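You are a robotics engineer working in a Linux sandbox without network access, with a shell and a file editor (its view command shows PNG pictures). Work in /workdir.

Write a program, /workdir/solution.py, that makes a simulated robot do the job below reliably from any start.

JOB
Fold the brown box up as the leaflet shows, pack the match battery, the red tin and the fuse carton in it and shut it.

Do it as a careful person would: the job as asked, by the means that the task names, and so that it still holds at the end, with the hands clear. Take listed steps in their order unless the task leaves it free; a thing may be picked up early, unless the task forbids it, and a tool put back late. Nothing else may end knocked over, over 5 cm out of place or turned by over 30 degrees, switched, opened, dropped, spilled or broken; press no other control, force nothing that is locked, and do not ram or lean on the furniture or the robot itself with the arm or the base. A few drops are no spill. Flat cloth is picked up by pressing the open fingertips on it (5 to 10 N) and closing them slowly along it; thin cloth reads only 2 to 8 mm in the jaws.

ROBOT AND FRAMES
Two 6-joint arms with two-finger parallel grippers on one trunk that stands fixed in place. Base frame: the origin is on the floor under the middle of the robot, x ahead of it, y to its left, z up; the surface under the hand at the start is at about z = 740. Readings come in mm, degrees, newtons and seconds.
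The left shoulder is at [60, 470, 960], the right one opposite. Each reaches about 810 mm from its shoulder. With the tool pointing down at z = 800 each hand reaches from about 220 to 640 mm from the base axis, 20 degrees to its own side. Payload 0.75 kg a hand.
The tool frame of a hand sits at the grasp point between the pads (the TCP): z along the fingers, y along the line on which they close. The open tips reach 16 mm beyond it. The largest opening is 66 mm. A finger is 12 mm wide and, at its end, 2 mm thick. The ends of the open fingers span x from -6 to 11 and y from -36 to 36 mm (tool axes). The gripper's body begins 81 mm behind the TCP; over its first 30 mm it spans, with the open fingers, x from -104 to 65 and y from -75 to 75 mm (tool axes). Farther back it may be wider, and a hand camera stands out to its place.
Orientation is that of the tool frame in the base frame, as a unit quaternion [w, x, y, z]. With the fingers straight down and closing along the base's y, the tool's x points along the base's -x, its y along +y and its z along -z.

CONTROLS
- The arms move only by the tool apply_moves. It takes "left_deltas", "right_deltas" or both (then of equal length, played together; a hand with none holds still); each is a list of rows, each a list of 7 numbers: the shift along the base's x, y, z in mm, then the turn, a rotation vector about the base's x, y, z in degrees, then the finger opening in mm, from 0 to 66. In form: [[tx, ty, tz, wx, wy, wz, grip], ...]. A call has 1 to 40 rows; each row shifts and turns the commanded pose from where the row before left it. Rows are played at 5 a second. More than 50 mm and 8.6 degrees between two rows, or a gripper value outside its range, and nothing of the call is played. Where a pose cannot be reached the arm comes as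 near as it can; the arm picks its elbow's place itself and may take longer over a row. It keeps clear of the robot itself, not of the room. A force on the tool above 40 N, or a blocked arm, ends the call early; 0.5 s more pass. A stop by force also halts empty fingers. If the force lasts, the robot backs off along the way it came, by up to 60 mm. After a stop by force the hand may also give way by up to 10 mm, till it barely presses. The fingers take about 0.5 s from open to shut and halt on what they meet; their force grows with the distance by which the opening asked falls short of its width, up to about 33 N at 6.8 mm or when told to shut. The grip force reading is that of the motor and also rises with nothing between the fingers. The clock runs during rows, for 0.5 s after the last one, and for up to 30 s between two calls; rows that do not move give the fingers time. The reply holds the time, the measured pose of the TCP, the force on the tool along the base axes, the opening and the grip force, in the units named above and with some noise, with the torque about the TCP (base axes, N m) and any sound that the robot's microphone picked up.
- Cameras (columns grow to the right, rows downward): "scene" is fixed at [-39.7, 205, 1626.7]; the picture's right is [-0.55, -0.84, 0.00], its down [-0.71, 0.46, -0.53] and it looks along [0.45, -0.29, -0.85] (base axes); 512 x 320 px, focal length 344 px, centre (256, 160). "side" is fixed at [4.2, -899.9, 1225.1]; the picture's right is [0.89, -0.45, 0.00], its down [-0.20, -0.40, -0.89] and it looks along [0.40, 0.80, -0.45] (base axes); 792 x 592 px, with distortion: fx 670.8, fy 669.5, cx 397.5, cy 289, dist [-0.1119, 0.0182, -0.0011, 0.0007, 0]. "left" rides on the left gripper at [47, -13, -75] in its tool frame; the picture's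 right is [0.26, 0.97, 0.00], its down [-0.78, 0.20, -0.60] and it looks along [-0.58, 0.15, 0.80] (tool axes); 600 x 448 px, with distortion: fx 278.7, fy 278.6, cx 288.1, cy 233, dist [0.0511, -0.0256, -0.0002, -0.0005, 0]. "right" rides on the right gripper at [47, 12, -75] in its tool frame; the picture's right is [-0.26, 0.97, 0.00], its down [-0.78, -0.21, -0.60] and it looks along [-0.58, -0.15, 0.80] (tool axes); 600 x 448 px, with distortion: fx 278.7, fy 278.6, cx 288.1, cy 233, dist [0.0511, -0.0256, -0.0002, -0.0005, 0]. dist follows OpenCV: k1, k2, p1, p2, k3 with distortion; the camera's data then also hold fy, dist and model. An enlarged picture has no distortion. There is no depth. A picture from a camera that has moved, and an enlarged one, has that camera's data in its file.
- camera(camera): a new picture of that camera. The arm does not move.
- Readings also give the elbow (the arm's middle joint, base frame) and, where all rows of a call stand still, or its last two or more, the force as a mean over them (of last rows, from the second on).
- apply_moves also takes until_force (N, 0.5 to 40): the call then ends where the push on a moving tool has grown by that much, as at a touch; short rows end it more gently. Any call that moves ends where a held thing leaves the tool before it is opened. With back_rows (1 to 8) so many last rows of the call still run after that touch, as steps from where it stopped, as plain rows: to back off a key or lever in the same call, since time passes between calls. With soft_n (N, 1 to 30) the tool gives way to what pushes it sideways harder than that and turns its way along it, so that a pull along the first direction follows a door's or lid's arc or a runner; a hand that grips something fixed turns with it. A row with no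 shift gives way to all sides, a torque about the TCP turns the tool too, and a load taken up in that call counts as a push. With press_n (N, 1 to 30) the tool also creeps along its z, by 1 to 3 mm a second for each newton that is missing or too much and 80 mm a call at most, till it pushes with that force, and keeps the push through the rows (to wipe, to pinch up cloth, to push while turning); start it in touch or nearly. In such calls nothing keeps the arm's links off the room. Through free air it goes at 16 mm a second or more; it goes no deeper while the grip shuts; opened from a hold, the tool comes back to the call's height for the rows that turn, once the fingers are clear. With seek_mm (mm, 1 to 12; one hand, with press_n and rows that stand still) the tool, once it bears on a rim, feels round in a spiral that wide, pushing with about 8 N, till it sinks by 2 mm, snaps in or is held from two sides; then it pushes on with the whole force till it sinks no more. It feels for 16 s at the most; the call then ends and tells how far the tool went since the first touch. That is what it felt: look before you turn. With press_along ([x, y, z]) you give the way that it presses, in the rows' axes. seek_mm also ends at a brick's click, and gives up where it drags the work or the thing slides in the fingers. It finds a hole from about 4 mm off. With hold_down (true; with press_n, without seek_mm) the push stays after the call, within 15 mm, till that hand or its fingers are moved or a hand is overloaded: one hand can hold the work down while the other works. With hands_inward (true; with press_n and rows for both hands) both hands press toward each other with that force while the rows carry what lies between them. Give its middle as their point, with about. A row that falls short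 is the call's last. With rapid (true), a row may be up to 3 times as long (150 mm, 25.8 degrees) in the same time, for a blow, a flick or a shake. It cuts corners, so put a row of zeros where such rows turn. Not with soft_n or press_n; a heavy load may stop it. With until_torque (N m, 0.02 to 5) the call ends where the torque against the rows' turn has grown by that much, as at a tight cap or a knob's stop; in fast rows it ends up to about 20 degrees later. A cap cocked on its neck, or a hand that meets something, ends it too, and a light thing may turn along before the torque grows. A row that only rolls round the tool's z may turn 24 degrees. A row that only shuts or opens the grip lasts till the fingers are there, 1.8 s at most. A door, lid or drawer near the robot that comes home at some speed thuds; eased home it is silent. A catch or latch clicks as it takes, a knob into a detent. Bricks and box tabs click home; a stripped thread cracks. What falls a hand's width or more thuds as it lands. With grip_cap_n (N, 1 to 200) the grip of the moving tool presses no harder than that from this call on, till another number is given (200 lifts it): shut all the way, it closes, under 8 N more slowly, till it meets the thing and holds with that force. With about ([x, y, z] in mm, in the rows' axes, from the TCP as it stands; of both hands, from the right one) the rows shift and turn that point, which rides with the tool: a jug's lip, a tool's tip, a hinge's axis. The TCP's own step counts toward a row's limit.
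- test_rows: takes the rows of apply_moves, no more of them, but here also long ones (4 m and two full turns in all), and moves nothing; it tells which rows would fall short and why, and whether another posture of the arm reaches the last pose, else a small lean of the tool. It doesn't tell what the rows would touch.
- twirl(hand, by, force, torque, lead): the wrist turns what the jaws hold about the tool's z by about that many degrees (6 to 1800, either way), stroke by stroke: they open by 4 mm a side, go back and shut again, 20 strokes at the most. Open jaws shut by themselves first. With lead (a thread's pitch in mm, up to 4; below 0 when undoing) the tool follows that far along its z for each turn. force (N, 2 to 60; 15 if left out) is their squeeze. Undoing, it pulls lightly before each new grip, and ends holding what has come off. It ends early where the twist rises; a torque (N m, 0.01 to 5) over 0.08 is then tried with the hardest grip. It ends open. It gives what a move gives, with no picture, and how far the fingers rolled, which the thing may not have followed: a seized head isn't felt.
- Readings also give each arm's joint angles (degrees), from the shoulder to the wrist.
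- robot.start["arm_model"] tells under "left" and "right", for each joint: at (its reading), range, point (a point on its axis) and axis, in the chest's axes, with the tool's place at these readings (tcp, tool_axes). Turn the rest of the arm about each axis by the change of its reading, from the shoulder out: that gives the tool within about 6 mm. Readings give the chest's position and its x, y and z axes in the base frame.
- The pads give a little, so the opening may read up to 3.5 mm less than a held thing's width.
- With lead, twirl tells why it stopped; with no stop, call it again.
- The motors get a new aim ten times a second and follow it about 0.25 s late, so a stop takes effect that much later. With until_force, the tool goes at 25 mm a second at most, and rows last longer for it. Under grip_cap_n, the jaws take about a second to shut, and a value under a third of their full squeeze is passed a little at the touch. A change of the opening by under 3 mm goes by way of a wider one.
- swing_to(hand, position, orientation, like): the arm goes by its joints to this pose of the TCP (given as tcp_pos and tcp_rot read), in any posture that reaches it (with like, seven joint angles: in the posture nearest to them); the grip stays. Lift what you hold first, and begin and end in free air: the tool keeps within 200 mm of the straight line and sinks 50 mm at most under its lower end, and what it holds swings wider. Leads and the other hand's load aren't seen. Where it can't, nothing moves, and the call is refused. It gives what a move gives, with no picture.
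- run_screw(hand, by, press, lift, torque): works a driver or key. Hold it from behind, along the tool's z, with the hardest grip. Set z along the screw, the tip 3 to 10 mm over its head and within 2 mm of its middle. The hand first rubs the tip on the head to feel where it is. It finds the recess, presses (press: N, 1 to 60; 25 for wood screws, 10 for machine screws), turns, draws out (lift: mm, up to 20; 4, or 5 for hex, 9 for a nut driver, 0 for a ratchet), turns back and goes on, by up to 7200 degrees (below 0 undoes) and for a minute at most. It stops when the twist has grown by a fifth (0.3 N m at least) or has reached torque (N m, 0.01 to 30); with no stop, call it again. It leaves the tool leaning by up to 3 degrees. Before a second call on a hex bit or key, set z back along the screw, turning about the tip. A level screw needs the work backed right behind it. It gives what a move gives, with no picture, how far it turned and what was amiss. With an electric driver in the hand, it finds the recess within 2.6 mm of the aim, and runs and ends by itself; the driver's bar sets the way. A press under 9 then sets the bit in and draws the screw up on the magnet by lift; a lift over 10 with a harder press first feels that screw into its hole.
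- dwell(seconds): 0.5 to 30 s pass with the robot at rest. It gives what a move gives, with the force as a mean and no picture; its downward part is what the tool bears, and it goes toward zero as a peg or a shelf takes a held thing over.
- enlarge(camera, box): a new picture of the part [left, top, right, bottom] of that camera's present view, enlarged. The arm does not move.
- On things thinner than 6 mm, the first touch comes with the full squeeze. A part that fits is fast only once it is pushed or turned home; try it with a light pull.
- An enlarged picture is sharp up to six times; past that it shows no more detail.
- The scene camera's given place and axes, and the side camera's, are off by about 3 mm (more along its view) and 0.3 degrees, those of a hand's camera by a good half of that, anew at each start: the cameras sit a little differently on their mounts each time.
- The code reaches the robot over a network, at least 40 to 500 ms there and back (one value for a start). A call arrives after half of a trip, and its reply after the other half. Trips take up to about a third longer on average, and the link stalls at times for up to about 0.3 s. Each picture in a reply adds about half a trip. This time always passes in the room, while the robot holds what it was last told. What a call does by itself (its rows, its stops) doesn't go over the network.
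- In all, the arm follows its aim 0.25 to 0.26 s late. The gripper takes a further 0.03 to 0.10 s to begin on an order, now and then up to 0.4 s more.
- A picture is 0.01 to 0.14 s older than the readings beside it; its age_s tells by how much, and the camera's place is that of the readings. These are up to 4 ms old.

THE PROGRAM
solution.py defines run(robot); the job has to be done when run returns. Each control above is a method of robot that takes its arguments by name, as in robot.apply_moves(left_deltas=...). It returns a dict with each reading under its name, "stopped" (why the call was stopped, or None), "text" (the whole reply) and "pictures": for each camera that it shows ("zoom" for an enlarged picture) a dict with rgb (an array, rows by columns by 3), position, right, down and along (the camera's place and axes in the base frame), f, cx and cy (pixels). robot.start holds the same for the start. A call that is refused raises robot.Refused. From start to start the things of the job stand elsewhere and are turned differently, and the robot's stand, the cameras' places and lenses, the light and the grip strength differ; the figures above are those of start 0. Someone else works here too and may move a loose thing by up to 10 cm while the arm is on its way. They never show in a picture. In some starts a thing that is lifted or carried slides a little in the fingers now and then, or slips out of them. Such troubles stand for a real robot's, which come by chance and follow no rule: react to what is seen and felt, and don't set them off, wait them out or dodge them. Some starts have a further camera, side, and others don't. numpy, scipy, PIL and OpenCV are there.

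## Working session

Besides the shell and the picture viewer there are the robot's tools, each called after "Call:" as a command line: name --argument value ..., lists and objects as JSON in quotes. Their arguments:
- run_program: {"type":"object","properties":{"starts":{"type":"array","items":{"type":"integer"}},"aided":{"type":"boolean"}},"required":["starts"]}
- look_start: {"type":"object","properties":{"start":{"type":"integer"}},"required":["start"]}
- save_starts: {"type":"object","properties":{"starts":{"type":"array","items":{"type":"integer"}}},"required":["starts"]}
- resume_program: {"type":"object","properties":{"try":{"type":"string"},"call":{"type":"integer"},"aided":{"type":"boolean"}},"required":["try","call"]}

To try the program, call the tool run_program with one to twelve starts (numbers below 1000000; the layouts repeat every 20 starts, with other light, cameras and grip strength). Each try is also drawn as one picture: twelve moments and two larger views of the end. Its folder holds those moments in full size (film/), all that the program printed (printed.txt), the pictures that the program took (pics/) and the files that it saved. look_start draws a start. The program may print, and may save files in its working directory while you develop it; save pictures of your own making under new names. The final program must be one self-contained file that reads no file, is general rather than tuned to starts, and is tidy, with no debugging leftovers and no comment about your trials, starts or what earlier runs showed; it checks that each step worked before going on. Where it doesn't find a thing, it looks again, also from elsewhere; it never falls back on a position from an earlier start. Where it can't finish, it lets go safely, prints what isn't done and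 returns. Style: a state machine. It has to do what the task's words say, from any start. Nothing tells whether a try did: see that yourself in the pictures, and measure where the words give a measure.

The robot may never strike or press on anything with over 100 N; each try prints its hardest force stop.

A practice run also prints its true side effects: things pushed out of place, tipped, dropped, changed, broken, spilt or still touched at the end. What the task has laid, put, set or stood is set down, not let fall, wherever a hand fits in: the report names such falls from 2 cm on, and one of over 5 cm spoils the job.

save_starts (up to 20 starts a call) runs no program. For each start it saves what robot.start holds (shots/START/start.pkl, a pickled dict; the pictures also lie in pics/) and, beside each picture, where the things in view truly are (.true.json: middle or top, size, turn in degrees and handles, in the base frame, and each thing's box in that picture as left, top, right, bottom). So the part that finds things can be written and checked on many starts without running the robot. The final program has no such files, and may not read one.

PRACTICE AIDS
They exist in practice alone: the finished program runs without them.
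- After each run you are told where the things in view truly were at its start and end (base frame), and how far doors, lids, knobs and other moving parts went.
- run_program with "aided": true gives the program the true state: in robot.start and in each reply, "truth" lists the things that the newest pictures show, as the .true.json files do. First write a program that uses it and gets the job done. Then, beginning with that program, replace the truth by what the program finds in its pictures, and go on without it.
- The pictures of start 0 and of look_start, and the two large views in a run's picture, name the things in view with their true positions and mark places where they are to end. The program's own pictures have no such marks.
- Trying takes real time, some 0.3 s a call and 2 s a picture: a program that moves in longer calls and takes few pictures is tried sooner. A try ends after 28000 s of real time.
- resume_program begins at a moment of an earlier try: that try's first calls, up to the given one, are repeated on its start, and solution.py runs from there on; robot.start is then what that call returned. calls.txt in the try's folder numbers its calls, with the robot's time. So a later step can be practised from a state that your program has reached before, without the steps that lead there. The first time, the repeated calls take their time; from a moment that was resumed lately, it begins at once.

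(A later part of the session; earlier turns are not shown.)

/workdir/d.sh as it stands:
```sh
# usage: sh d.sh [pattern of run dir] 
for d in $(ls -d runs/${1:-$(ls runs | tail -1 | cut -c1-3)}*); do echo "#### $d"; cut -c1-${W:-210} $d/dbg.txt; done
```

```bash
cd /workdir; sh d.sh
```

```text
#### runs/067_start13
===== 0 0.0 FIND
   agree 1567 22 228 mm 0.3
36 71.8 LOOK 1  | 314.4 -269.0 0.4   TRUE  | 311 -270 0
  L [ 0.5 -0.2 -0.2 -1.6 -1.1  4.4 -2.3  2.2 -0.8 -0.3  0.6 -0.9 -0.1  0.  -0.   0.3] 
  R [-1.  -0.1 -0.1  3.9  0.4  2.8  2.6 -2.3  0.5 -0.7 -1.9  0.2  0.1  0.1  0.   0.6]
===== 36 71.8 MAKE_ROOM
   agree 46 0 0 mm 0.7
40 77.9 R pressed [ -3.9 -31.4   4.1] F [-0.  1. 13.] g 66.2 0.0  | 311 -270 0
   >> 41 stopped in row 7 (right hand): the force on the tool passed its limit at 40 N (the readings are from after the stop); the commanded pose is now the measured one
41 79.8 R dragged [-12.  -63.3   4.2] F [-1. -1. -0.] g 66.1 0.5  | 323 -237 0
42 81.4 R dragged [ -3.  -31.8   3.8] F [ -5. -10.  18.] g 66.2 0.0  | 331 -211 -1
   agree 268 2 8 mm 0.3
49 92.5 LOOK 2  | 332.6 -210.6 -0.4   TRUE  | 330 -212 -1
scan match battery 0.60 [382. 150. 740.] 120.0
scan red tin 0.29 [346.  22. 740.] 0.0
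scan fuse carton 0.54 [518. -42. 740.] 105.0
59 SPOT 3 match battery 0.90 [385. 147. 740.] -60 TRUE [381.0, 145.0, 749.0] -62.0 0
   glance 0.92 [ 0. -2.  0.]
63 121.3 L around [ 50.1 358.1   5.7] F [-1.  1.  2.] g 54.0 0.0  | 330 -212 -1
64 123.3 L gripped [ 50.  358.4   4.2] F [-4.  3.  4.] g 33.7 21.3  | 330 -212 -1
69 130.1 L set [ 45.3 477.3   4.2] F [-3.  2.  4.] g 33.7 20.8  | 330 -212 -1
===== 71 133.3 MAKE_ROOM
73 SPOT 4 red tin 0.79 [348.  22. 740.] 0 TRUE [346.0, 19.0, 751.0] 0.0 0
   glance 0.86 [0. 0. 0.]
77 140.1 L around [ 13.4 234.2   3.5] F [-0.  1.  2.] g 65.7 0.0  | 330 -212 -1
78 142.1 L gripped [ 12.5 234.8   1. ] F [-6.  9.  4.] g 48.8 21.2  | 330 -212 -1
84 150.2 L set [195.4 479.4   4.4] F [-3.  1.  2.] g 48.8 20.8  | 330 -212 -1
===== 86 152.6 MAKE_ROOM
88 SPOT 5 fuse carton 0.84 [517. -44. 740.] -81 TRUE [515.0, -48.0, 750.0] -80.0 0
TROUBLE the left hand cannot reach [517. -44. 761.]
===== 88 157.4 MAKE_ROOM
   agree 268 1 9 mm 0.2
94 174.9 LOOK 6  | 332.6 -210.5 -0.4   TRUE  | 330 -212 -1
99 SPOT 7 fuse carton 0.79 [517. -44. 740.] -81 TRUE [515.0, -48.0, 750.0] -80.0 0
TROUBLE the left hand cannot reach [517. -44. 761.]
===== 99 194.9 MAKE_ROOM
   agree 267 1 6 mm 0.2
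105 212.4 LOOK 8  | 331.9 -210.6 -0.4   TRUE  | 330 -212 -1
110 SPOT 9 fuse carton 0.82 [518. -44. 740.] -81 TRUE [515.0, -48.0, 750.0] -80.0 0
TROUBLE the left hand cannot reach [518. -44. 761.]
===== 110 232.3 MAKE_ROOM
   agree 267 1 11 mm 0.2
116 250.0 LOOK 10  | 332.0 -210.6 -0.4   TRUE  | 330 -212 -1
121 SPOT 11 fuse carton 0.81 [517. -44. 740.] -81 TRUE [515.0, -48.0, 750.0] -80.0 0
TROUBLE the left hand cannot reach [517. -44. 761.]
===== 121 270.2 MAKE_ROOM
   agree 262 1 8 mm 0.3
127 287.6 LOOK 12  | 332.1 -210.2 -0.4   TRUE  | 330 -212 -1
132 SPOT 13 fuse carton 0.79 [517. -44. 740.] -81 TRUE [515.0, -48.0, 750.0] -80.0 0
TROUBLE the left hand cannot reach [517. -44. 761.]
===== 132 307.6 MAKE_ROOM
   agree 267 0 8 mm 0.3
138 325.2 LOOK 14  | 331.8 -210.0 -0.5   TRUE  | 330 -212 -1
143 SPOT 15 fuse carton 0.81 [517. -44. 740.] -81 TRUE [515.0, -48.0, 750.0] -80.0 0
TROUBLE the left hand cannot reach [517. -44. 761.]
===== 143 345.2 MAKE_ROOM
   agree 269 0 6 mm 0.3
149 362.7 LOOK 16  | 331.4 -210.1 -0.4   TRUE  | 330 -212 -1
154 SPOT 17 fuse carton 0.80 [517. -44. 740.] -81 TRUE [515.0, -48.0, 750.0] -80.0 0
TROUBLE the left hand cannot reach [517. -44. 761.]
===== 154 382.7 MAKE_ROOM
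   agree 263 0 6 mm 0.3
160 400.1 LOOK 18  | 331.3 -210.0 -0.5   TRUE  | 330 -212 -1
165 SPOT 19 fuse carton 0.80 [517. -44. 740.] -81 TRUE [515.0, -48.0, 750.0] -80.0 0
TROUBLE the left hand cannot reach [517. -44. 761.]
===== 165 420.3 MAKE_ROOM
   agree 262 0 3 mm 0.2
171 437.7 LOOK 20  | 331.1 -209.9 -0.5   TRUE  | 330 -212 -1
176 SPOT 21 fuse carton 0.78 [518. -45. 740.] -81 TRUE [515.0, -48.0, 750.0] -80.0 0
TROUBLE the left hand cannot reach [518. -45. 761.]
===== 176 457.7 MAKE_ROOM
   agree 272 0 11 mm 0.3
182 475.1 LOOK 22  | 330.4 -210.3 -0.4   TRUE  | 330 -212 -1
187 SPOT 23 fuse carton 0.82 [517. -44. 740.] -81 TRUE [515.0, -48.0, 750.0] -80.0 0
TROUBLE the left hand cannot reach [517. -44. 761.]
#### runs/067_start9
===== 0 0.0 FIND
   agree 1528 5 160 mm 0.3
36 68.9 LOOK 1  | 418.1 -153.0 -31.4   TRUE  | 422 -148 -31
  L [-0.5 -0.6 -0.3  3.8  0.   1.3  0.4  1.5 -2.7 -1.8 -0.8 -1.  -0.  -0.1  0.   1. ] 
  R [-0.3  0.1  0.1 -0.4  1.5  1.4 -0.1 -1.2  1.3 -0.9  0.1  0.1  0.  -0.2 -0.   0.5]
===== 36 68.9 MAKE_ROOM
   agree 46 0 0 mm 0.4
40 79.3 R pressed [ -0.7 -32.7   4. ] F [-1. -4. 11.] g 65.7 0.1  | 422 -148 -31
41 81.3 R dragged [47.   2.6  3.8] F [10.  7. 17.] g 65.8 0.1  | 401 -162 -29
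42 83.3 R dragged [ 22.2 -13.4   3.6] F [ 9.  7. 13.] g 65.5 0.0  | 381 -176 -27
43 85.6 R dragged [ -2.8 -32.7   4. ] F [ 6.  5. 15.] g 65.6 0.0  | 362 -194 -25
   agree 198 0 23 mm 0.2
50 97.0 LOOK 2  | 357.7 -199.3 -25.9   TRUE  | 362 -195 -25
   agree 49 0 0 mm 0.2
54 106.3 R pressed [  0.3 -33.2   4.2] F [-3. -5. 16.] g 65.3 0.2  | 362 -195 -25
55 108.6 R dragged [  7.  -33.6   4. ] F [10.  5. 18.] g 66.2 0.1  | 356 -196 -25
56 111.0 R dragged [ -1.5 -31.7   3.9] F [ 6. -1. 20.] g 66.2 0.0  | 355 -196 -25
   agree 198 0 29 mm 0.2
63 122.2 LOOK 3  | 351.5 -200.9 -25.4   TRUE  | 355 -196 -25
   agree 46 0 0 mm 0.3
70 134.1 R pressed [ -1.7 -32.4   4.8] F [-1. -3.  9.] g 66.1 0.1  | 355 -196 -25
71 136.1 R dragged [  2.7 -33.8   4.2] F [ 8.  7. 16.] g 66.2 0.3  | 353 -197 -24
72 138.6 R dragged [ -5.6 -31.8   4.2] F [ 4. -3. 25.] g 66.2 0.0  | 353 -197 -24
   agree 201 0 32 mm 0.2
79 150.0 LOOK 4  | 348.3 -203.0 -24.7   TRUE  | 352 -198 -24
TROUBLE the box does not slide
===== 79 150.0 MAKE_ROOM
   agree 179 0 49 mm 0.2
83 158.7 LOOK 5  | 348.5 -202.6 -24.8   TRUE  | 352 -198 -24
   agree 49 1 0 mm 0.1
89 165.3 R pressed [ -0.6 -29.6   4.5] F [-1. -3. 14.] g 66.0 0.1  | 352 -198 -24
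90 167.3 R dragged [  2.7 -31.    4.3] F [ 8.  2. 16.] g 66.2 0.1  | 351 -198 -24
91 169.7 R dragged [ -5.9 -29.    4.4] F [ 1. -4. 25.] g 66.2 0.5  | 351 -198 -24
92 170.9 R dragged [ -3.3 -29.2   4.4] F [-7.  0. 21.] g 66.2 0.1  | 351 -198 -24
   agree 200 0 31 mm 0.1
99 182.2 LOOK 6  | 347.3 -202.6 -24.4   TRUE  | 351 -198 -24
   agree 47 0 0 mm 0.5
103 191.5 R pressed [ -0.1 -31.7   4.3] F [-2. -3. 14.] g 66.0 0.0  | 351 -198 -24
104 193.5 R dragged [  2.8 -32.9   4.3] F [-4.  2. 16.] g 66.1 0.0  | 351 -198 -24
105 195.9 R dragged [ -3.4 -30.7   4.2] F [ 3. -2. 20.] g 66.1 0.1  | 351 -198 -24
106 197.6 R dragged [ -0.7 -32.    4. ] F [-5.  2. 22.] g 66.0 0.3  | 353 -198 -23
   agree 202 0 25 mm 0.2
113 208.8 LOOK 7  | 349.5 -203.0 -23.4   TRUE  | 353 -198 -23
   agree 47 0 0 mm 0.2
117 218.5 R pressed [ -0.6 -31.1   4.6] F [-0.  0. 11.] g 66.0 0.0  | 353 -198 -23
118 220.5 R dragged [ -1.6 -30.5   4.4] F [ 5.  0. 18.] g 66.1 0.1  | 351 -198 -23
119 222.9 R dragged [  4.6 -33.    4.4] F [-1.  2. 15.] g 66.0 0.0  | 351 -198 -23
120 224.1 R dragged [  1.5 -32.3   4.4] F [ 8. -0. 17.] g 66.1 0.1  | 349 -198 -23
   agree 199 0 25 mm 0.1
127 235.4 LOOK 8  | 345.6 -202.9 -22.9   TRUE  | 349 -198 -23
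TROUBLE the box does not slide
===== 127 235.4 MAKE_ROOM
   agree 188 0 48 mm 0.3
131 243.9 LOOK 9  | 345.3 -202.1 -23.0   TRUE  | 349 -198 -23
   agree 48 0 0 mm 0.2
135 248.6 R pressed [  0.3 -30.9   4.4] F [ 1.  1. 13.] g 66.0 0.1  | 349 -197 -23
136 250.6 R dragged [  3.9 -31.2   4.3] F [-6.  0. 16.] g 65.7 0.2  | 350 -197 -22
137 252.8 R dragged [ -3.5 -29.3   4.4] F [ 2. -1. 22.] g 65.7 0.0  | 350 -197 -22
   agree 207 0 29 mm 0.2
144 264.1 LOOK 10  | 346.4 -201.9 -22.5   TRUE  | 350 -197 -22
   agree 49 0 0 mm 0.1
148 273.4 R pressed [  1.5 -30.3   4.4] F [ 0. -0.  9.] g 65.7 0.2  | 350 -197 -22
149 275.4 R dragged [  1.5 -29.2   4.2] F [-6. -1. 14.] g 65.7 0.1  | 351 -197 -22
150 277.6 R dragged [  4.1 -32.7   4.2] F [ 2.  7. 17.] g 65.7 0.1  | 351 -199 -21
   agree 207 0 40 mm 0.2
157 288.9 LOOK 11  | 347.3 -203.9 -21.5   TRUE  | 351 -199 -21
   agree 48 1 0 mm 0.1
161 298.1 R pressed [ -0.2 -30.7   4.3] F [ 2.  3. 13.] g 65.6 0.1  | 351 -199 -21
162 300.1 R dragged [ -3.3 -30.    4.3] F [-1. -5. 24.] g 65.7 0.1  | 351 -199 -21
163 302.4 R dragged [  0.7 -32.2   4.3] F [-5.  1. 14.] g 65.6 0.1  | 352 -200 -21
   agree 209 0 23 mm 0.1
170 313.7 LOOK 12  | 348.3 -204.8 -21.2   TRUE  | 352 -200 -21
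TROUBLE the box does not slide
===== 170 313.7 MAKE_ROOM
   agree 197 0 50 mm 0.3
174 322.1 LOOK 13  | 347.5 -204.1 -21.2   TRUE  | 352 -200 -21
   agree 47 0 0 mm 0.2
178 326.8 R pressed [ -0.9 -30.8   4.1] F [-1. -4. 16.] g 65.7 0.1  | 352 -200 -21
179 328.8 R dragged [ -2.2 -29.8   4.1] F [ 1. -3. 20.] g 66.0 0.1  | 351 -199 -20
180 331.0 R dragged [  3.  -32.    4.1] F [ 1.  3. 13.] g 66.0 0.0  | 351 -199 -20
   agree 211 0 35 mm 0.2
187 342.5 LOOK 14  | 347.1 -204.4 -20.6   TRUE  | 351 -199 -20
   agree 47 0 0 mm 0.2
191 351.8 R pressed [ -1.3 -30.5   4.4] F [ 0.  0. 10.] g 65.5 0.0  | 351 -199 -20
192 353.8 R dragged [ -3.7 -30.5   4.1] F [-2. -5. 19.] g 65.7 0.1  | 351 -199 -20
193 356.0 R dragged [  1.6 -32.2   4.3] F [-2.  0. 12.] g 65.7 0.1  | 351 -199 -20
   agree 212 0 43 mm 0.2
200 367.3 LOOK 15  | 347.1 -204.6 -20.6   TRUE  | 350 -200 -20
   agree 48 0 0 mm 0.5
204 376.6 R pressed [ -1.5 -33.7   4.5] F [-2. -4.  8.] g 65.7 0.0  | 350 -200 -20
205 378.6 R dragged [ -3.  -32.8   4.4] F [ 1. -3. 18.] g 65.7 0.0  | 350 -199 -20
206 380.8 R dragged [  2.3 -34.    4.2] F [-2.  3. 16.] g 65.7 0.1  | 350 -199 -20
   agree 215 1 44 mm 0.2
213 392.1 LOOK 16  | 346.7 -204.6 -20.1   TRUE  | 350 -199 -20
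TROUBLE the box does not slide
===== 213 392.1 MAKE_ROOM
   agree 191 0 50 mm 0.2
217 400.4 LOOK 17  | 346.6 -204.2 -20.1   TRUE  | 350 -199 -20
   agree 47 0 0 mm 0.2
221 405.1 R pressed [ -0.3 -29.    4.4] F [-1. -2. 10.] g 65.7 0.0  | 350 -199 -20
222 406.9 R dragged [ -3.9 -27.9   4. ] F [-0. -4. 20.] g 65.7 0.0  | 349 -198 -19
223 408.9 R dragged [  3.1 -29.7   4.4] F [-2.  2. 11.] g 65.7 0.0  | 349 -199 -19
   agree 215 0 31 mm 0.2
230 420.2 LOOK 18  | 345.4 -203.7 -19.6   TRUE  | 348 -199 -19
   agree 46 0 0 mm 0.1
234 429.6 R pressed [  0.3 -28.9   4.6] F [ 1.  3. 12.] g 65.5 0.0  | 348 -199 -19
235 431.6 R dragged [ -3.3 -28.6   4.3] F [-1. -4. 20.] g 65.6 0.1  | 348 -199 -19
236 433.8 R dragged [  2.3 -29.    4.1] F [-5. -1. 17.] g 65.6 0.1  | 349 -199 -19
   agree 216 0 52 mm 0.2
243 445.1 LOOK 19  | 346.4 -203.8 -19.2   TRUE  | 349 -199 -19
   agree 46 0 0 mm 0.1
247 454.2 R pressed [  0.3 -29.8   4.5] F [-2.  1.  9.] g 65.6 0.0  | 349 -199 -19
248 456.1 R dragged [ -2.  -30.2   4.1] F [ 1. -6. 27.] g 65.6 0.1  | 349 -199 -19
249 458.1 R dragged [ -0.9 -30.6   4.3] F [-5.  0. 16.] g 65.6 0.1  | 350 -199 -18
   agree 222 0 29 mm 0.2
256 469.6 LOOK 20  | 346.6 -204.1 -18.8   TRUE  | 349 -199 -18
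TROUBLE the box does not slide
===== 256 469.6 MAKE_ROOM
   agree 218 0 69 mm 0.2
260 481.6 LOOK 21  | 346.5 -204.6 -18.8   TRUE  | 349 -199 -18
   agree 46 0 0 mm 0.2
264 490.3 R pressed [ -0.  -30.2   4.1] F [ 2.  3. 11.] g 65.5 0.0  | 349 -199 -18
265 492.1 R dragged [ -2.  -31.2   4.2] F [ 0. -5. 21.] g 65.6 0.7  | 349 -199 -18
266 494.1 R dragged [ -1.9 -29.2   4.1] F [-9. -5. 20.] g 65.6 0.2  | 352 -198 -17
   agree 225 0 35 mm 0.1
273 505.4 LOOK 22  | 349.6 -203.1 -17.8   TRUE  | 352 -198 -17
   agree 49 0 0 mm 0.2
278 515.6 R pressed [ -2.  -30.6   4. ] F [ 0.  2. 10.] g 66.0 0.1  | 352 -198 -17
279 517.4 R dragged [  0.3 -30.1   4. ] F [ 5. -2. 21.] g 65.6 0.0  | 352 -198 -17
280 519.5 R dragged [ -3.9 -31.2   4. ] F [ 6.  5. 20.] g 65.5 0.0  | 351 -198 -17
   agree 223 0 39 mm 0.2
287 530.7 LOOK 23  | 348.6 -203.2 -17.5   TRUE  | 351 -198 -17
   agree 47 0 0 mm 0.2
291 540.0 R pressed [ -0.4 -31.4   4.2] F [-2. -2. 16.] g 65.8 0.0  | 351 -198 -17
292 541.8 R dragged [  0.8 -31.9   4. ] F [ 6. -1. 16.] g 65.8 0.1  | 351 -197 -17
293 543.8 R dragged [ -3.2 -30.5   4. ] F [ 3. -2. 25.] g 65.8 0.0  | 350 -197 -17
294 545.3 R dragged [  0.5 -30.7   4.1] F [-3. -0. 14.] g 65.7 0.0  | 351 -197 -17
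   agree 223 0 28 mm 0.2
301 556.5 LOOK 24  | 348.5 -202.9 -17.1   TRUE  | 351 -197 -17
TROUBLE the box does not slide
===== 301 556.5 MAKE_ROOM
   agree 228 0 62 mm 0.2
305 568.6 LOOK 25  | 348.1 -203.0 -17.1   TRUE  | 351 -197 -17
   agree 47 0 0 mm 0.1
309 577.3 R pressed [ -0.8 -31.5   4.2] F [ 2.  3. 10.] g 65.6 0.0  | 351 -197 -17
310 579.2 R dragged [ -1.  -31.    4.3] F [ 4. -2. 19.] g 66.1 0.0  | 351 -197 -17
311 581.0 R dragged [  1.3 -32.8   4. ] F [ 1.  9. 18.] g 66.1 0.0  | 351 -197 -17
   agree 223 0 41 mm 0.2
318 592.3 LOOK 26  | 348.8 -203.5 -16.9   TRUE  | 351 -198 -16
   agree 46 0 0 mm 0.3
322 601.4 R pressed [ -0.3 -31.    4. ] F [-1. -3. 14.] g 65.7 0.0  | 351 -198 -16
323 603.2 R dragged [  3.4 -32.1   4.1] F [ 4. -2. 21.] g 66.1 0.1  | 350 -197 -16
324 605.4 R dragged [ -3.7 -30.3   4. ] F [ 5. -2. 21.] g 66.1 0.0  | 350 -197 -16
   agree 224 0 31 mm 0.2
331 616.7 LOOK 27  | 347.8 -203.0 -16.4   TRUE  | 350 -197 -16
   agree 46 0 0 mm 0.7
335 625.9 R pressed [ -0.9 -30.6   4.1] F [-1.  1. 12.] g 65.8 0.0  | 350 -197 -16
336 627.7 R dragged [ -0.9 -30.3   4.3] F [ 7.  2. 22.] g 65.9 0.0  | 350 -197 -16
337 629.5 R dragged [  2.9 -32.9   4.1] F [ 2.  5. 14.] g 65.9 1.0  | 349 -199 -16
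   agree 223 1 24 mm 0.2
344 640.8 LOOK 28  | 346.7 -205.4 -16.3   TRUE  | 349 -199 -16
TROUBLE the box does not slide
===== 344 640.8 MAKE_ROOM
   agree 228 0 50 mm 0.2
348 652.9 LOOK 29  | 346.4 -205.6 -16.3   TRUE  | 349 -199 -16
   agree 46 0 0 mm 0.4
352 661.7 R pressed [  0.1 -31.6   4.2] F [ 1. -0. 11.] g 65.9 0.2  | 349 -199 -16
353 663.5 R dragged [ -0.5 -34.    4. ] F [ 3. -3. 18.] g 65.9 0.7  | 349 -199 -16
354 665.6 R dragged [ -4.  -30.3   4. ] F [-6. -8. 24.] g 65.9 0.5  | 350 -196 -15
   agree 224 0 34 mm 0.2
361 676.9 LOOK 30  | 347.1 -202.5 -15.6   TRUE  | 349 -196 -15
   agree 44 0 0 mm 0.6
365 686.3 R pressed [  0.  -30.8   4.1] F [1. 0. 8.] g 65.9 0.0  | 349 -196 -15
366 688.1 R dragged [  0.6 -31.1   3.9] F [ 6.  0. 19.] g 65.8 0.0  | 349 -196 -15
367 690.1 R dragged [ -4.4 -30.2   3.8] F [ 5. -2. 19.] g 65.9 0.0  | 349 -196 -15
   agree 223 0 31 mm 0.1
374 701.4 LOOK 31  | 346.2 -203.1 -15.4   TRUE  | 348 -197 -15
   agree 47 0 0 mm 0.6
378 710.6 R pressed [  0.  -29.9   4.1] F [ 0.  2. 17.] g 65.9 0.0  | 348 -197 -15
379 712.4 R dragged [ -0.6 -30.4   4.2] F [ 4. -3. 17.] g 65.9 0.1  | 348 -197 -15
380 714.2 R dragged [  1.2 -29.3   4.1] F [-3. -2. 13.] g 65.9 0.0  | 348 -196 -15
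   agree 222 0 39 mm 0.2
387 725.8 LOOK 32  | 346.7 -202.8 -15.3   TRUE  | 349 -197 -15
TROUBLE the box does not slide
===== 387 725.8 MAKE_ROOM
   agree 229 0 37 mm 0.2
391 737.8 LOOK 33  | 346.5 -203.3 -15.3   TRUE  | 349 -197 -15
   agree 47 0 0 mm 0.4
396 747.5 R pressed [ -0.6 -31.    4.1] F [1. 0. 8.] g 65.9 0.1  | 349 -197 -15
397 749.4 R dragged [ -0.4 -30.9   3.9] F [ 5. -2. 25.] g 65.9 0.0  | 348 -196 -15
398 751.4 R dragged [ -5.6 -30.2   3.8] F [ 3.  0. 26.] g 65.9 0.1  | 348 -196 -15
399 752.6 R dragged [ -2.4 -30.5   3.8] F [-8. -1. 19.] g 65.8 0.0  | 351 -196 -14
   agree 220 0 46 mm 0.2
406 763.9 LOOK 34  | 349.2 -202.7 -14.4   TRUE  | 351 -196 -14
   agree 47 0 0 mm 0.3
410 773.2 R pressed [ -0.7 -31.5   3.8] F [ 0.  1. 13.] g 65.9 0.2  | 351 -196 -14
411 775.4 R dragged [ -1.7 -31.7   4.3] F [ 6.  0. 15.] g 65.9 0.1  | 349 -196 -13
   agree 221 0 24 mm 0.2
418 786.7 LOOK 35  | 347.5 -202.1 -13.8   TRUE  | 349 -195 -13
   agree 47 0 0 mm 0.4
423 796.6 R pressed [  1.  -31.3   4.1] F [-1. -0. 13.] g 65.7 0.2  | 349 -195 -13
424 798.9 R dragged [ -2.4 -30.2   4.1] F [ 8.  3. 19.] g 66.0 0.2  | 349 -195 -13
   agree 219 0 37 mm 0.2
431 810.2 LOOK 36  | 346.9 -202.5 -13.7   TRUE  | 349 -196 -13
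TROUBLE the box does not slide
===== 431 810.2 MAKE_ROOM
   agree 229 0 38 mm 0.2
435 822.1 LOOK 37  | 346.7 -202.8 -13.8   TRUE  | 349 -196 -13
   agree 47 0 0 mm 0.4
439 830.8 R pressed [ -0.2 -32.2   4.1] F [-2. -3. 17.] g 65.3 0.1  | 349 -196 -13
440 833.1 R dragged [ -2.8 -31.5   3.9] F [ 1. -3. 24.] g 66.0 0.1  | 349 -196 -13
   agree 221 0 35 mm 0.2
447 844.3 LOOK 38  | 346.8 -202.2 -13.6   TRUE  | 348 -196 -13
   agree 48 0 0 mm 0.6
451 853.5 R pressed [ -1.1 -31.    4.4] F [-1. -1. 10.] g 65.9 0.1  | 348 -196 -13
452 855.7 R dragged [ -4.2 -29.2   3.9] F [ 4. -0. 25.] g 66.0 0.1  | 348 -195 -13
   agree 222 0 37 mm 0.2
459 867.0 LOOK 39  | 345.4 -201.9 -13.2   TRUE  | 347 -195 -13
   agree 46 0 0 mm 1.0
463 876.2 R pressed [  0.1 -30.4   4.2] F [-1.  1. 18.] g 66.0 0.1  | 347 -195 -13
464 878.4 R dragged [ -4.2 -29.5   4.1] F [ 3. -3. 19.] g 66.0 0.1  | 347 -195 -13
   agree 221 0 36 mm 0.2
471 889.7 LOOK 40  | 344.6 -201.5 -13.1   TRUE  | 347 -195 -13
TROUBLE the box does not slide
===== 471 889.7 MAKE_ROOM
   agree 232 0 76 mm 0.2
475 901.7 LOOK 41  | 344.5 -201.8 -13.1   TRUE  | 347 -195 -13
   agree 45 0 0 mm 0.3
479 910.5 R pressed [ -0.7 -32.9   3.9] F [-1. -5. 23.] g 66.0 0.1  | 347 -195 -13
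480 912.7 R dragged [ -5.4 -31.9   4.2] F [ 1. -3. 22.] g 66.0 0.2  | 347 -195 -13
   agree 221 0 33 mm 0.2
487 924.0 LOOK 42  | 344.7 -201.5 -13.1   TRUE  | 346 -195 -13
   agree 48 0 0 mm 0.3
492 934.1 R pressed [ -0.1 -30.8   4.3] F [ 2.  2. 13.] g 66.0 0.1  | 346 -195 -13
493 936.3 R dragged [ -2.4 -29.8   3.9] F [ 2. -1. 26.] g 65.9 0.1  | 346 -195 -13
494 937.8 R dragged [  0.7 -30.8   4. ] F [-6.  2. 19.] g 65.8 0.1  | 349 -195 -12
   agree 226 0 32 mm 0.2
501 949.2 LOOK 43  | 347.4 -202.1 -12.3   TRUE  | 349 -195 -12
   agree 47 0 0 mm 0.7
506 959.0 R pressed [ -0.  -31.3   4.1] F [ 2. -2. 14.] g 65.6 0.0  | 349 -195 -12
507 961.0 R dragged [ -0.7 -31.3   3.9] F [ 6.  1. 16.] g 66.0 0.1  | 349 -195 -12
   agree 224 0 45 mm 0.2
514 972.3 LOOK 44  | 346.6 -201.7 -12.0   TRUE  | 348 -195 -12
TROUBLE the box does not slide
===== 514 972.3 MAKE_ROOM
   agree 228 0 65 mm 0.2
518 984.2 LOOK 45  | 346.4 -201.8 -12.1   TRUE  | 348 -195 -12
   agree 48 0 0 mm 0.4
523 993.8 R pressed [ -0.4 -30.7   4.1] F [ 2.  1. 10.] g 65.9 0.1  | 348 -195 -12
524 995.8 R dragged [ -1.3 -30.1   4.2] F [ 6.  1. 18.] g 66.0 0.1  | 348 -195 -11
   agree 226 0 40 mm 0.1
531 1007.1 LOOK 46  | 345.6 -201.8 -11.8   TRUE  | 348 -195 -11
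   agree 49 0 0 mm 0.3
535 1016.0 R pressed [  0.6 -30.9   4.3] F [2. 3. 8.] g 66.0 0.0  | 347 -195 -11
536 1018.0 R dragged [ -1.9 -30.3   4.2] F [ 6.  1. 18.] g 66.0 0.0  | 347 -195 -11
   agree 222 0 32 mm 0.2
543 1029.3 LOOK 47  | 345.0 -202.1 -11.8   TRUE  | 347 -195 -11
   agree 46 0 0 mm 0.4
547 1038.2 R pressed [ -1.4 -31.8   4.1] F [-4. -5. 16.] g 65.6 0.0  | 347 -195 -11
548 1040.3 R dragged [ -4.6 -30.9   3.9] F [ 5. -1. 24.] g 66.0 0.1  | 347 -195 -11
   agree 224 0 38 mm 0.1
555 1051.6 LOOK 48  | 344.8 -202.8 -11.8   TRUE  | 347 -196 -11
TROUBLE the box does not slide
```

```bash
cd /workdir && wc -l src/*.py && cat mk.sh d.sh && cat src/a_geom.py src/b_blank.py
```

```text
   85 src/a_geom.py
  140 src/b_blank.py
  318 src/c_arm.py
  303 src/d_sight.py
  329 src/e_fold.py
  195 src/f_pack.py
  361 src/g_job.py
    7 src/t1.py
    7 src/t2.py
    7 src/t3.py
   12 src/t4.py
   11 src/t5.py
   10 src/t6.py
   10 src/t7.py
    8 src/t8.py
   60 src/z_dev.py
 1863 total
# usage: sh mk.sh [STOP] [run call]
cd /workdir/src; cat a_*.py b_*.py c_*.py d_*.py e_*.py f_*.py g_*.py z_dev.py > ../solution.py; cd ..
[ -n "$1" ] && echo "STOP='$1'" >> solution.py
[ -n "$2" ] && echo "RESUME=('$2',$3)" >> solution.py
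python3 -m py_compile solution.py; python3 -m pyflakes solution.py 2>/dev/null | head
# usage: sh d.sh [pattern of run dir] 
for d in $(ls -d runs/${1:-$(ls runs | tail -1 | cut -c1-3)}*); do echo "#### $d"; cut -c1-${W:-210} $d/dbg.txt; done
"""Fold the brown box, pack the battery, the tin and the carton in it, and shut it.

Lengths are in mm, angles in degrees and forces in N, in the base frame unless told otherwise.
"""
import re
from collections import Counter
from contextlib import suppress
from dataclasses import dataclass, field, replace
from enum import Enum

import cv2
import numpy as np
from scipy import ndimage
from scipy.spatial.transform import Rotation

X, Y, Z = np.eye(3)
TABLE = 740.0


class Trouble(Exception):
    """A step that cannot be finished."""


# ---------------------------------------------------------------- geometry

def vec(*values):
    return np.array(values, float)


def norm(v):
    return float(np.linalg.norm(v))


def unit(v):
    return np.asarray(v, float) / norm(v)


def cos(angle):
    return np.cos(np.radians(angle))


def sin(angle):
    return np.sin(np.radians(angle))


def atan2(y, x):
    return np.degrees(np.arctan2(y, x))


def wrap(angle, period=360):
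    return (angle + period / 2) % period - period / 2


def turn_by(rotation_vector):
    return cv2.Rodrigues(np.radians(np.asarray(rotation_vector, float)))[0]


def turn_vector(matrix):
    return Rotation.from_matrix(matrix).as_rotvec(degrees=True)


def about_z(angle):
    c, s = cos(angle), sin(angle)
    return np.array([[c, -s, 0], [s, c, 0], [0, 0, 1]])


def about_y(angle):
    c, s = cos(angle), sin(angle)
    return np.array([[c, 0, s], [0, 1, 0], [-s, 0, c]])


def level(azimuth):
    return vec(cos(azimuth), sin(azimuth), 0)


def upright(x_axis):
    """The tool pointing straight down, with its x along x_axis."""
    x = unit(np.asarray(x_axis, float) * [1, 1, 0])
    return np.column_stack([x, np.cross(-Z, x), -Z])


def leaning(turn, toward, angle):
    """The tool at `turn`, tipped so that its fingers point by `angle` toward a level direction."""
    return turn_by(angle * np.cross(unit(toward), Z)) @ turn


# ---------------------------------------------------------------- the blank
# Box frame: u across the box, v toward its front wall, w up from the table.

CARD = 3.0


def mirrored(outline):
    return [(-u, v) for u, v in outline[::-1]]


def symmetric(half):
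    return half + mirrored(half)


@dataclass
class Panel:
    parent: str
    pivot: tuple      # a point of its crease on the flat blank
    outward: tuple    # the way that it extends from the crease
    outline: list

    @property
    def length(self):
        """From the pivot straight out to the edge."""
        points = np.array(self.outline) - self.pivot
        out, aside = points @ self.outward, points @ (-self.outward[1], self.outward[0])
        return max(np.interp(0, *zip(*sorted([(aside[i - 1], out[i - 1]), (aside[i], out[i])])))
                   for i in range(len(out)) if aside[i - 1] * aside[i] < 0)


SIDE = [(101.5, -83), (152, -83), (152, 83), (101.5, 83)]
FRONT_EAR = [(104.5, 83), (150, 83), (150, 124), (140.3, 143.5), (104.5, 143.5)]
BACK_EAR = [(104.5, -83), (104.5, -141), (140.3, -141), (150, -121.5), (150, -83)]
WING = [(97, -295), (139.3, -277.5), (139.3, -190.5), (131, -174), (124, -162), (114, -151),
        (104, -144.5), (97, -143.5)]
PANELS = {
    "base": Panel(None, (0, 0), (0, 1), symmetric([(101.5, -86.5), (101.5, 86.5)])),
    "far side": Panel("base", (101.5, 0), (1, 0), SIDE),
    "near side": Panel("base", (-101.5, 0), (-1, 0), mirrored(SIDE)),
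    "far front ear": Panel("far side", (127, 83), (0, 1), FRONT_EAR),
    "near front ear": Panel("near side", (-127, 83), (0, 1), mirrored(FRONT_EAR)),
    "far back ear": Panel("far side", (127, -83), (0, -1), BACK_EAR),
    "near back ear": Panel("near side", (-127, -83), (0, -1), mirrored(BACK_EAR)),
    "front": Panel("base", (0, 86.5), (0, 1), symmetric([(102.5, 86.5), (102.5, 137.5)])),
    "top": Panel("front", (0, 137.5), (0, 1), symmetric([(98.5, 137.5), (98.5, 144.4)])),
    "inner": Panel("top", (0, 144.4), (0, 1), symmetric(
        [(98.5, 144.4), (95.7, 194), (73.5, 194), (71.5, 197.3), (41, 197.3), (39, 194)])),
    "back": Panel("base", (0, -86.5), (0, -1), symmetric([(101.5, -137.6), (101.5, -86.5)])),
    "lid": Panel("back", (0, -137.6), (0, -1), symmetric([(97, -301), (97, -137.6)])),
    "far wing": Panel("lid", (97, -232), (1, 0), WING),
    "near wing": Panel("lid", (-97, -232), (-1, 0), mirrored(WING)),
    "flap": Panel("lid", (0, -301), (0, -1), symmetric([(80, -344), (91.5, -301)])),
}


@dataclass
class Box:
    centre: np.ndarray    # the middle of the base's underside
    yaw: float
    angle: dict = field(default_factory=lambda: dict.fromkeys(PANELS, 0.0))

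    def way(self, u, v, w=0):
        return about_z(self.yaw) @ vec(u, v, w)

    def at(self, u, v, w=0):
        return self.centre + self.way(u, v, w)

    def local(self, point):
        return (point - self.centre) @ about_z(self.yaw)

    def moved(self, centre, yaw):
        return Box(vec(*centre[:2], self.centre[2]), yaw, dict(self.angle))

    def frames(self):
        """For each panel the turn and shift that take the flat blank's points to their places."""
        frames = {"base": (about_z(self.yaw), self.centre)}
        for name, panel in PANELS.items():
            if panel.parent:
                turn, shift = frames[panel.parent]
                pivot = vec(*panel.pivot, CARD / 2)
                fold = turn_by(self.angle[name] * vec(panel.outward[1], -panel.outward[0], 0))
                frames[name] = turn @ fold, shift + turn @ (pivot - fold @ pivot)
        return frames

    def on(self, name, u, v, w=CARD / 2):
        turn, shift = self.frames()[name]
        return shift + turn @ vec(u, v, w)

    def corners(self):
        """The corners of every panel."""
        return [shift + np.array([(u, v, CARD / 2) for u, v in PANELS[name].outline]) @ turn.T
                for name, (turn, shift) in self.frames().items()]

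    def bent(self, **angles):
        return Box(self.centre, self.yaw, {**self.angle, **angles})

    @staticmethod
    def shades(view):
        """How much each pixel speaks for lying on the box, and for lying beside it."""
        return view.card - view.mat, view.mat - view.card


# ---------------------------------------------------------------- the things to pack

@dataclass
class Item:
    name: str
    size: tuple               # length, width and height
    colour: str
    berth: tuple              # its place in the box
    centre: np.ndarray = None  # the middle of its underside
    yaw: float = 0.0           # the way that its length lies

    @property
    def round(self):
        return self.size[0] == self.size[1]

    def moved(self, centre, yaw):
        return replace(self, centre=vec(*centre[:2], self.centre[2]), yaw=yaw)

    @property
    def footprint(self):
        ring = ([level(angle) for angle in range(0, 360, 20)] if self.round
                else [X + Y, Y - X, -X - Y, X - Y])
        return self.centre + (np.array(ring) * self.size / 2) @ about_z(self.yaw).T

    def corners(self):
        """The corners of every face."""
        low = self.footprint
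        high = low + self.size[2] * Z
        return [high] + [np.array([low[i - 1], low[i], high[i], high[i - 1]]) for i in range(len(low))]

    def shades(self, view):
        """How much each pixel speaks for lying on the item, and for lying beside it."""
        own = getattr(view, self.colour)
        labelled = own if self.colour == "plain" else 1.5 * own + .2 * view.plain
        ground = view.mat + view.card
        return labelled - ground - (view.red + view.yellow) * (1 - own), ground - own
```

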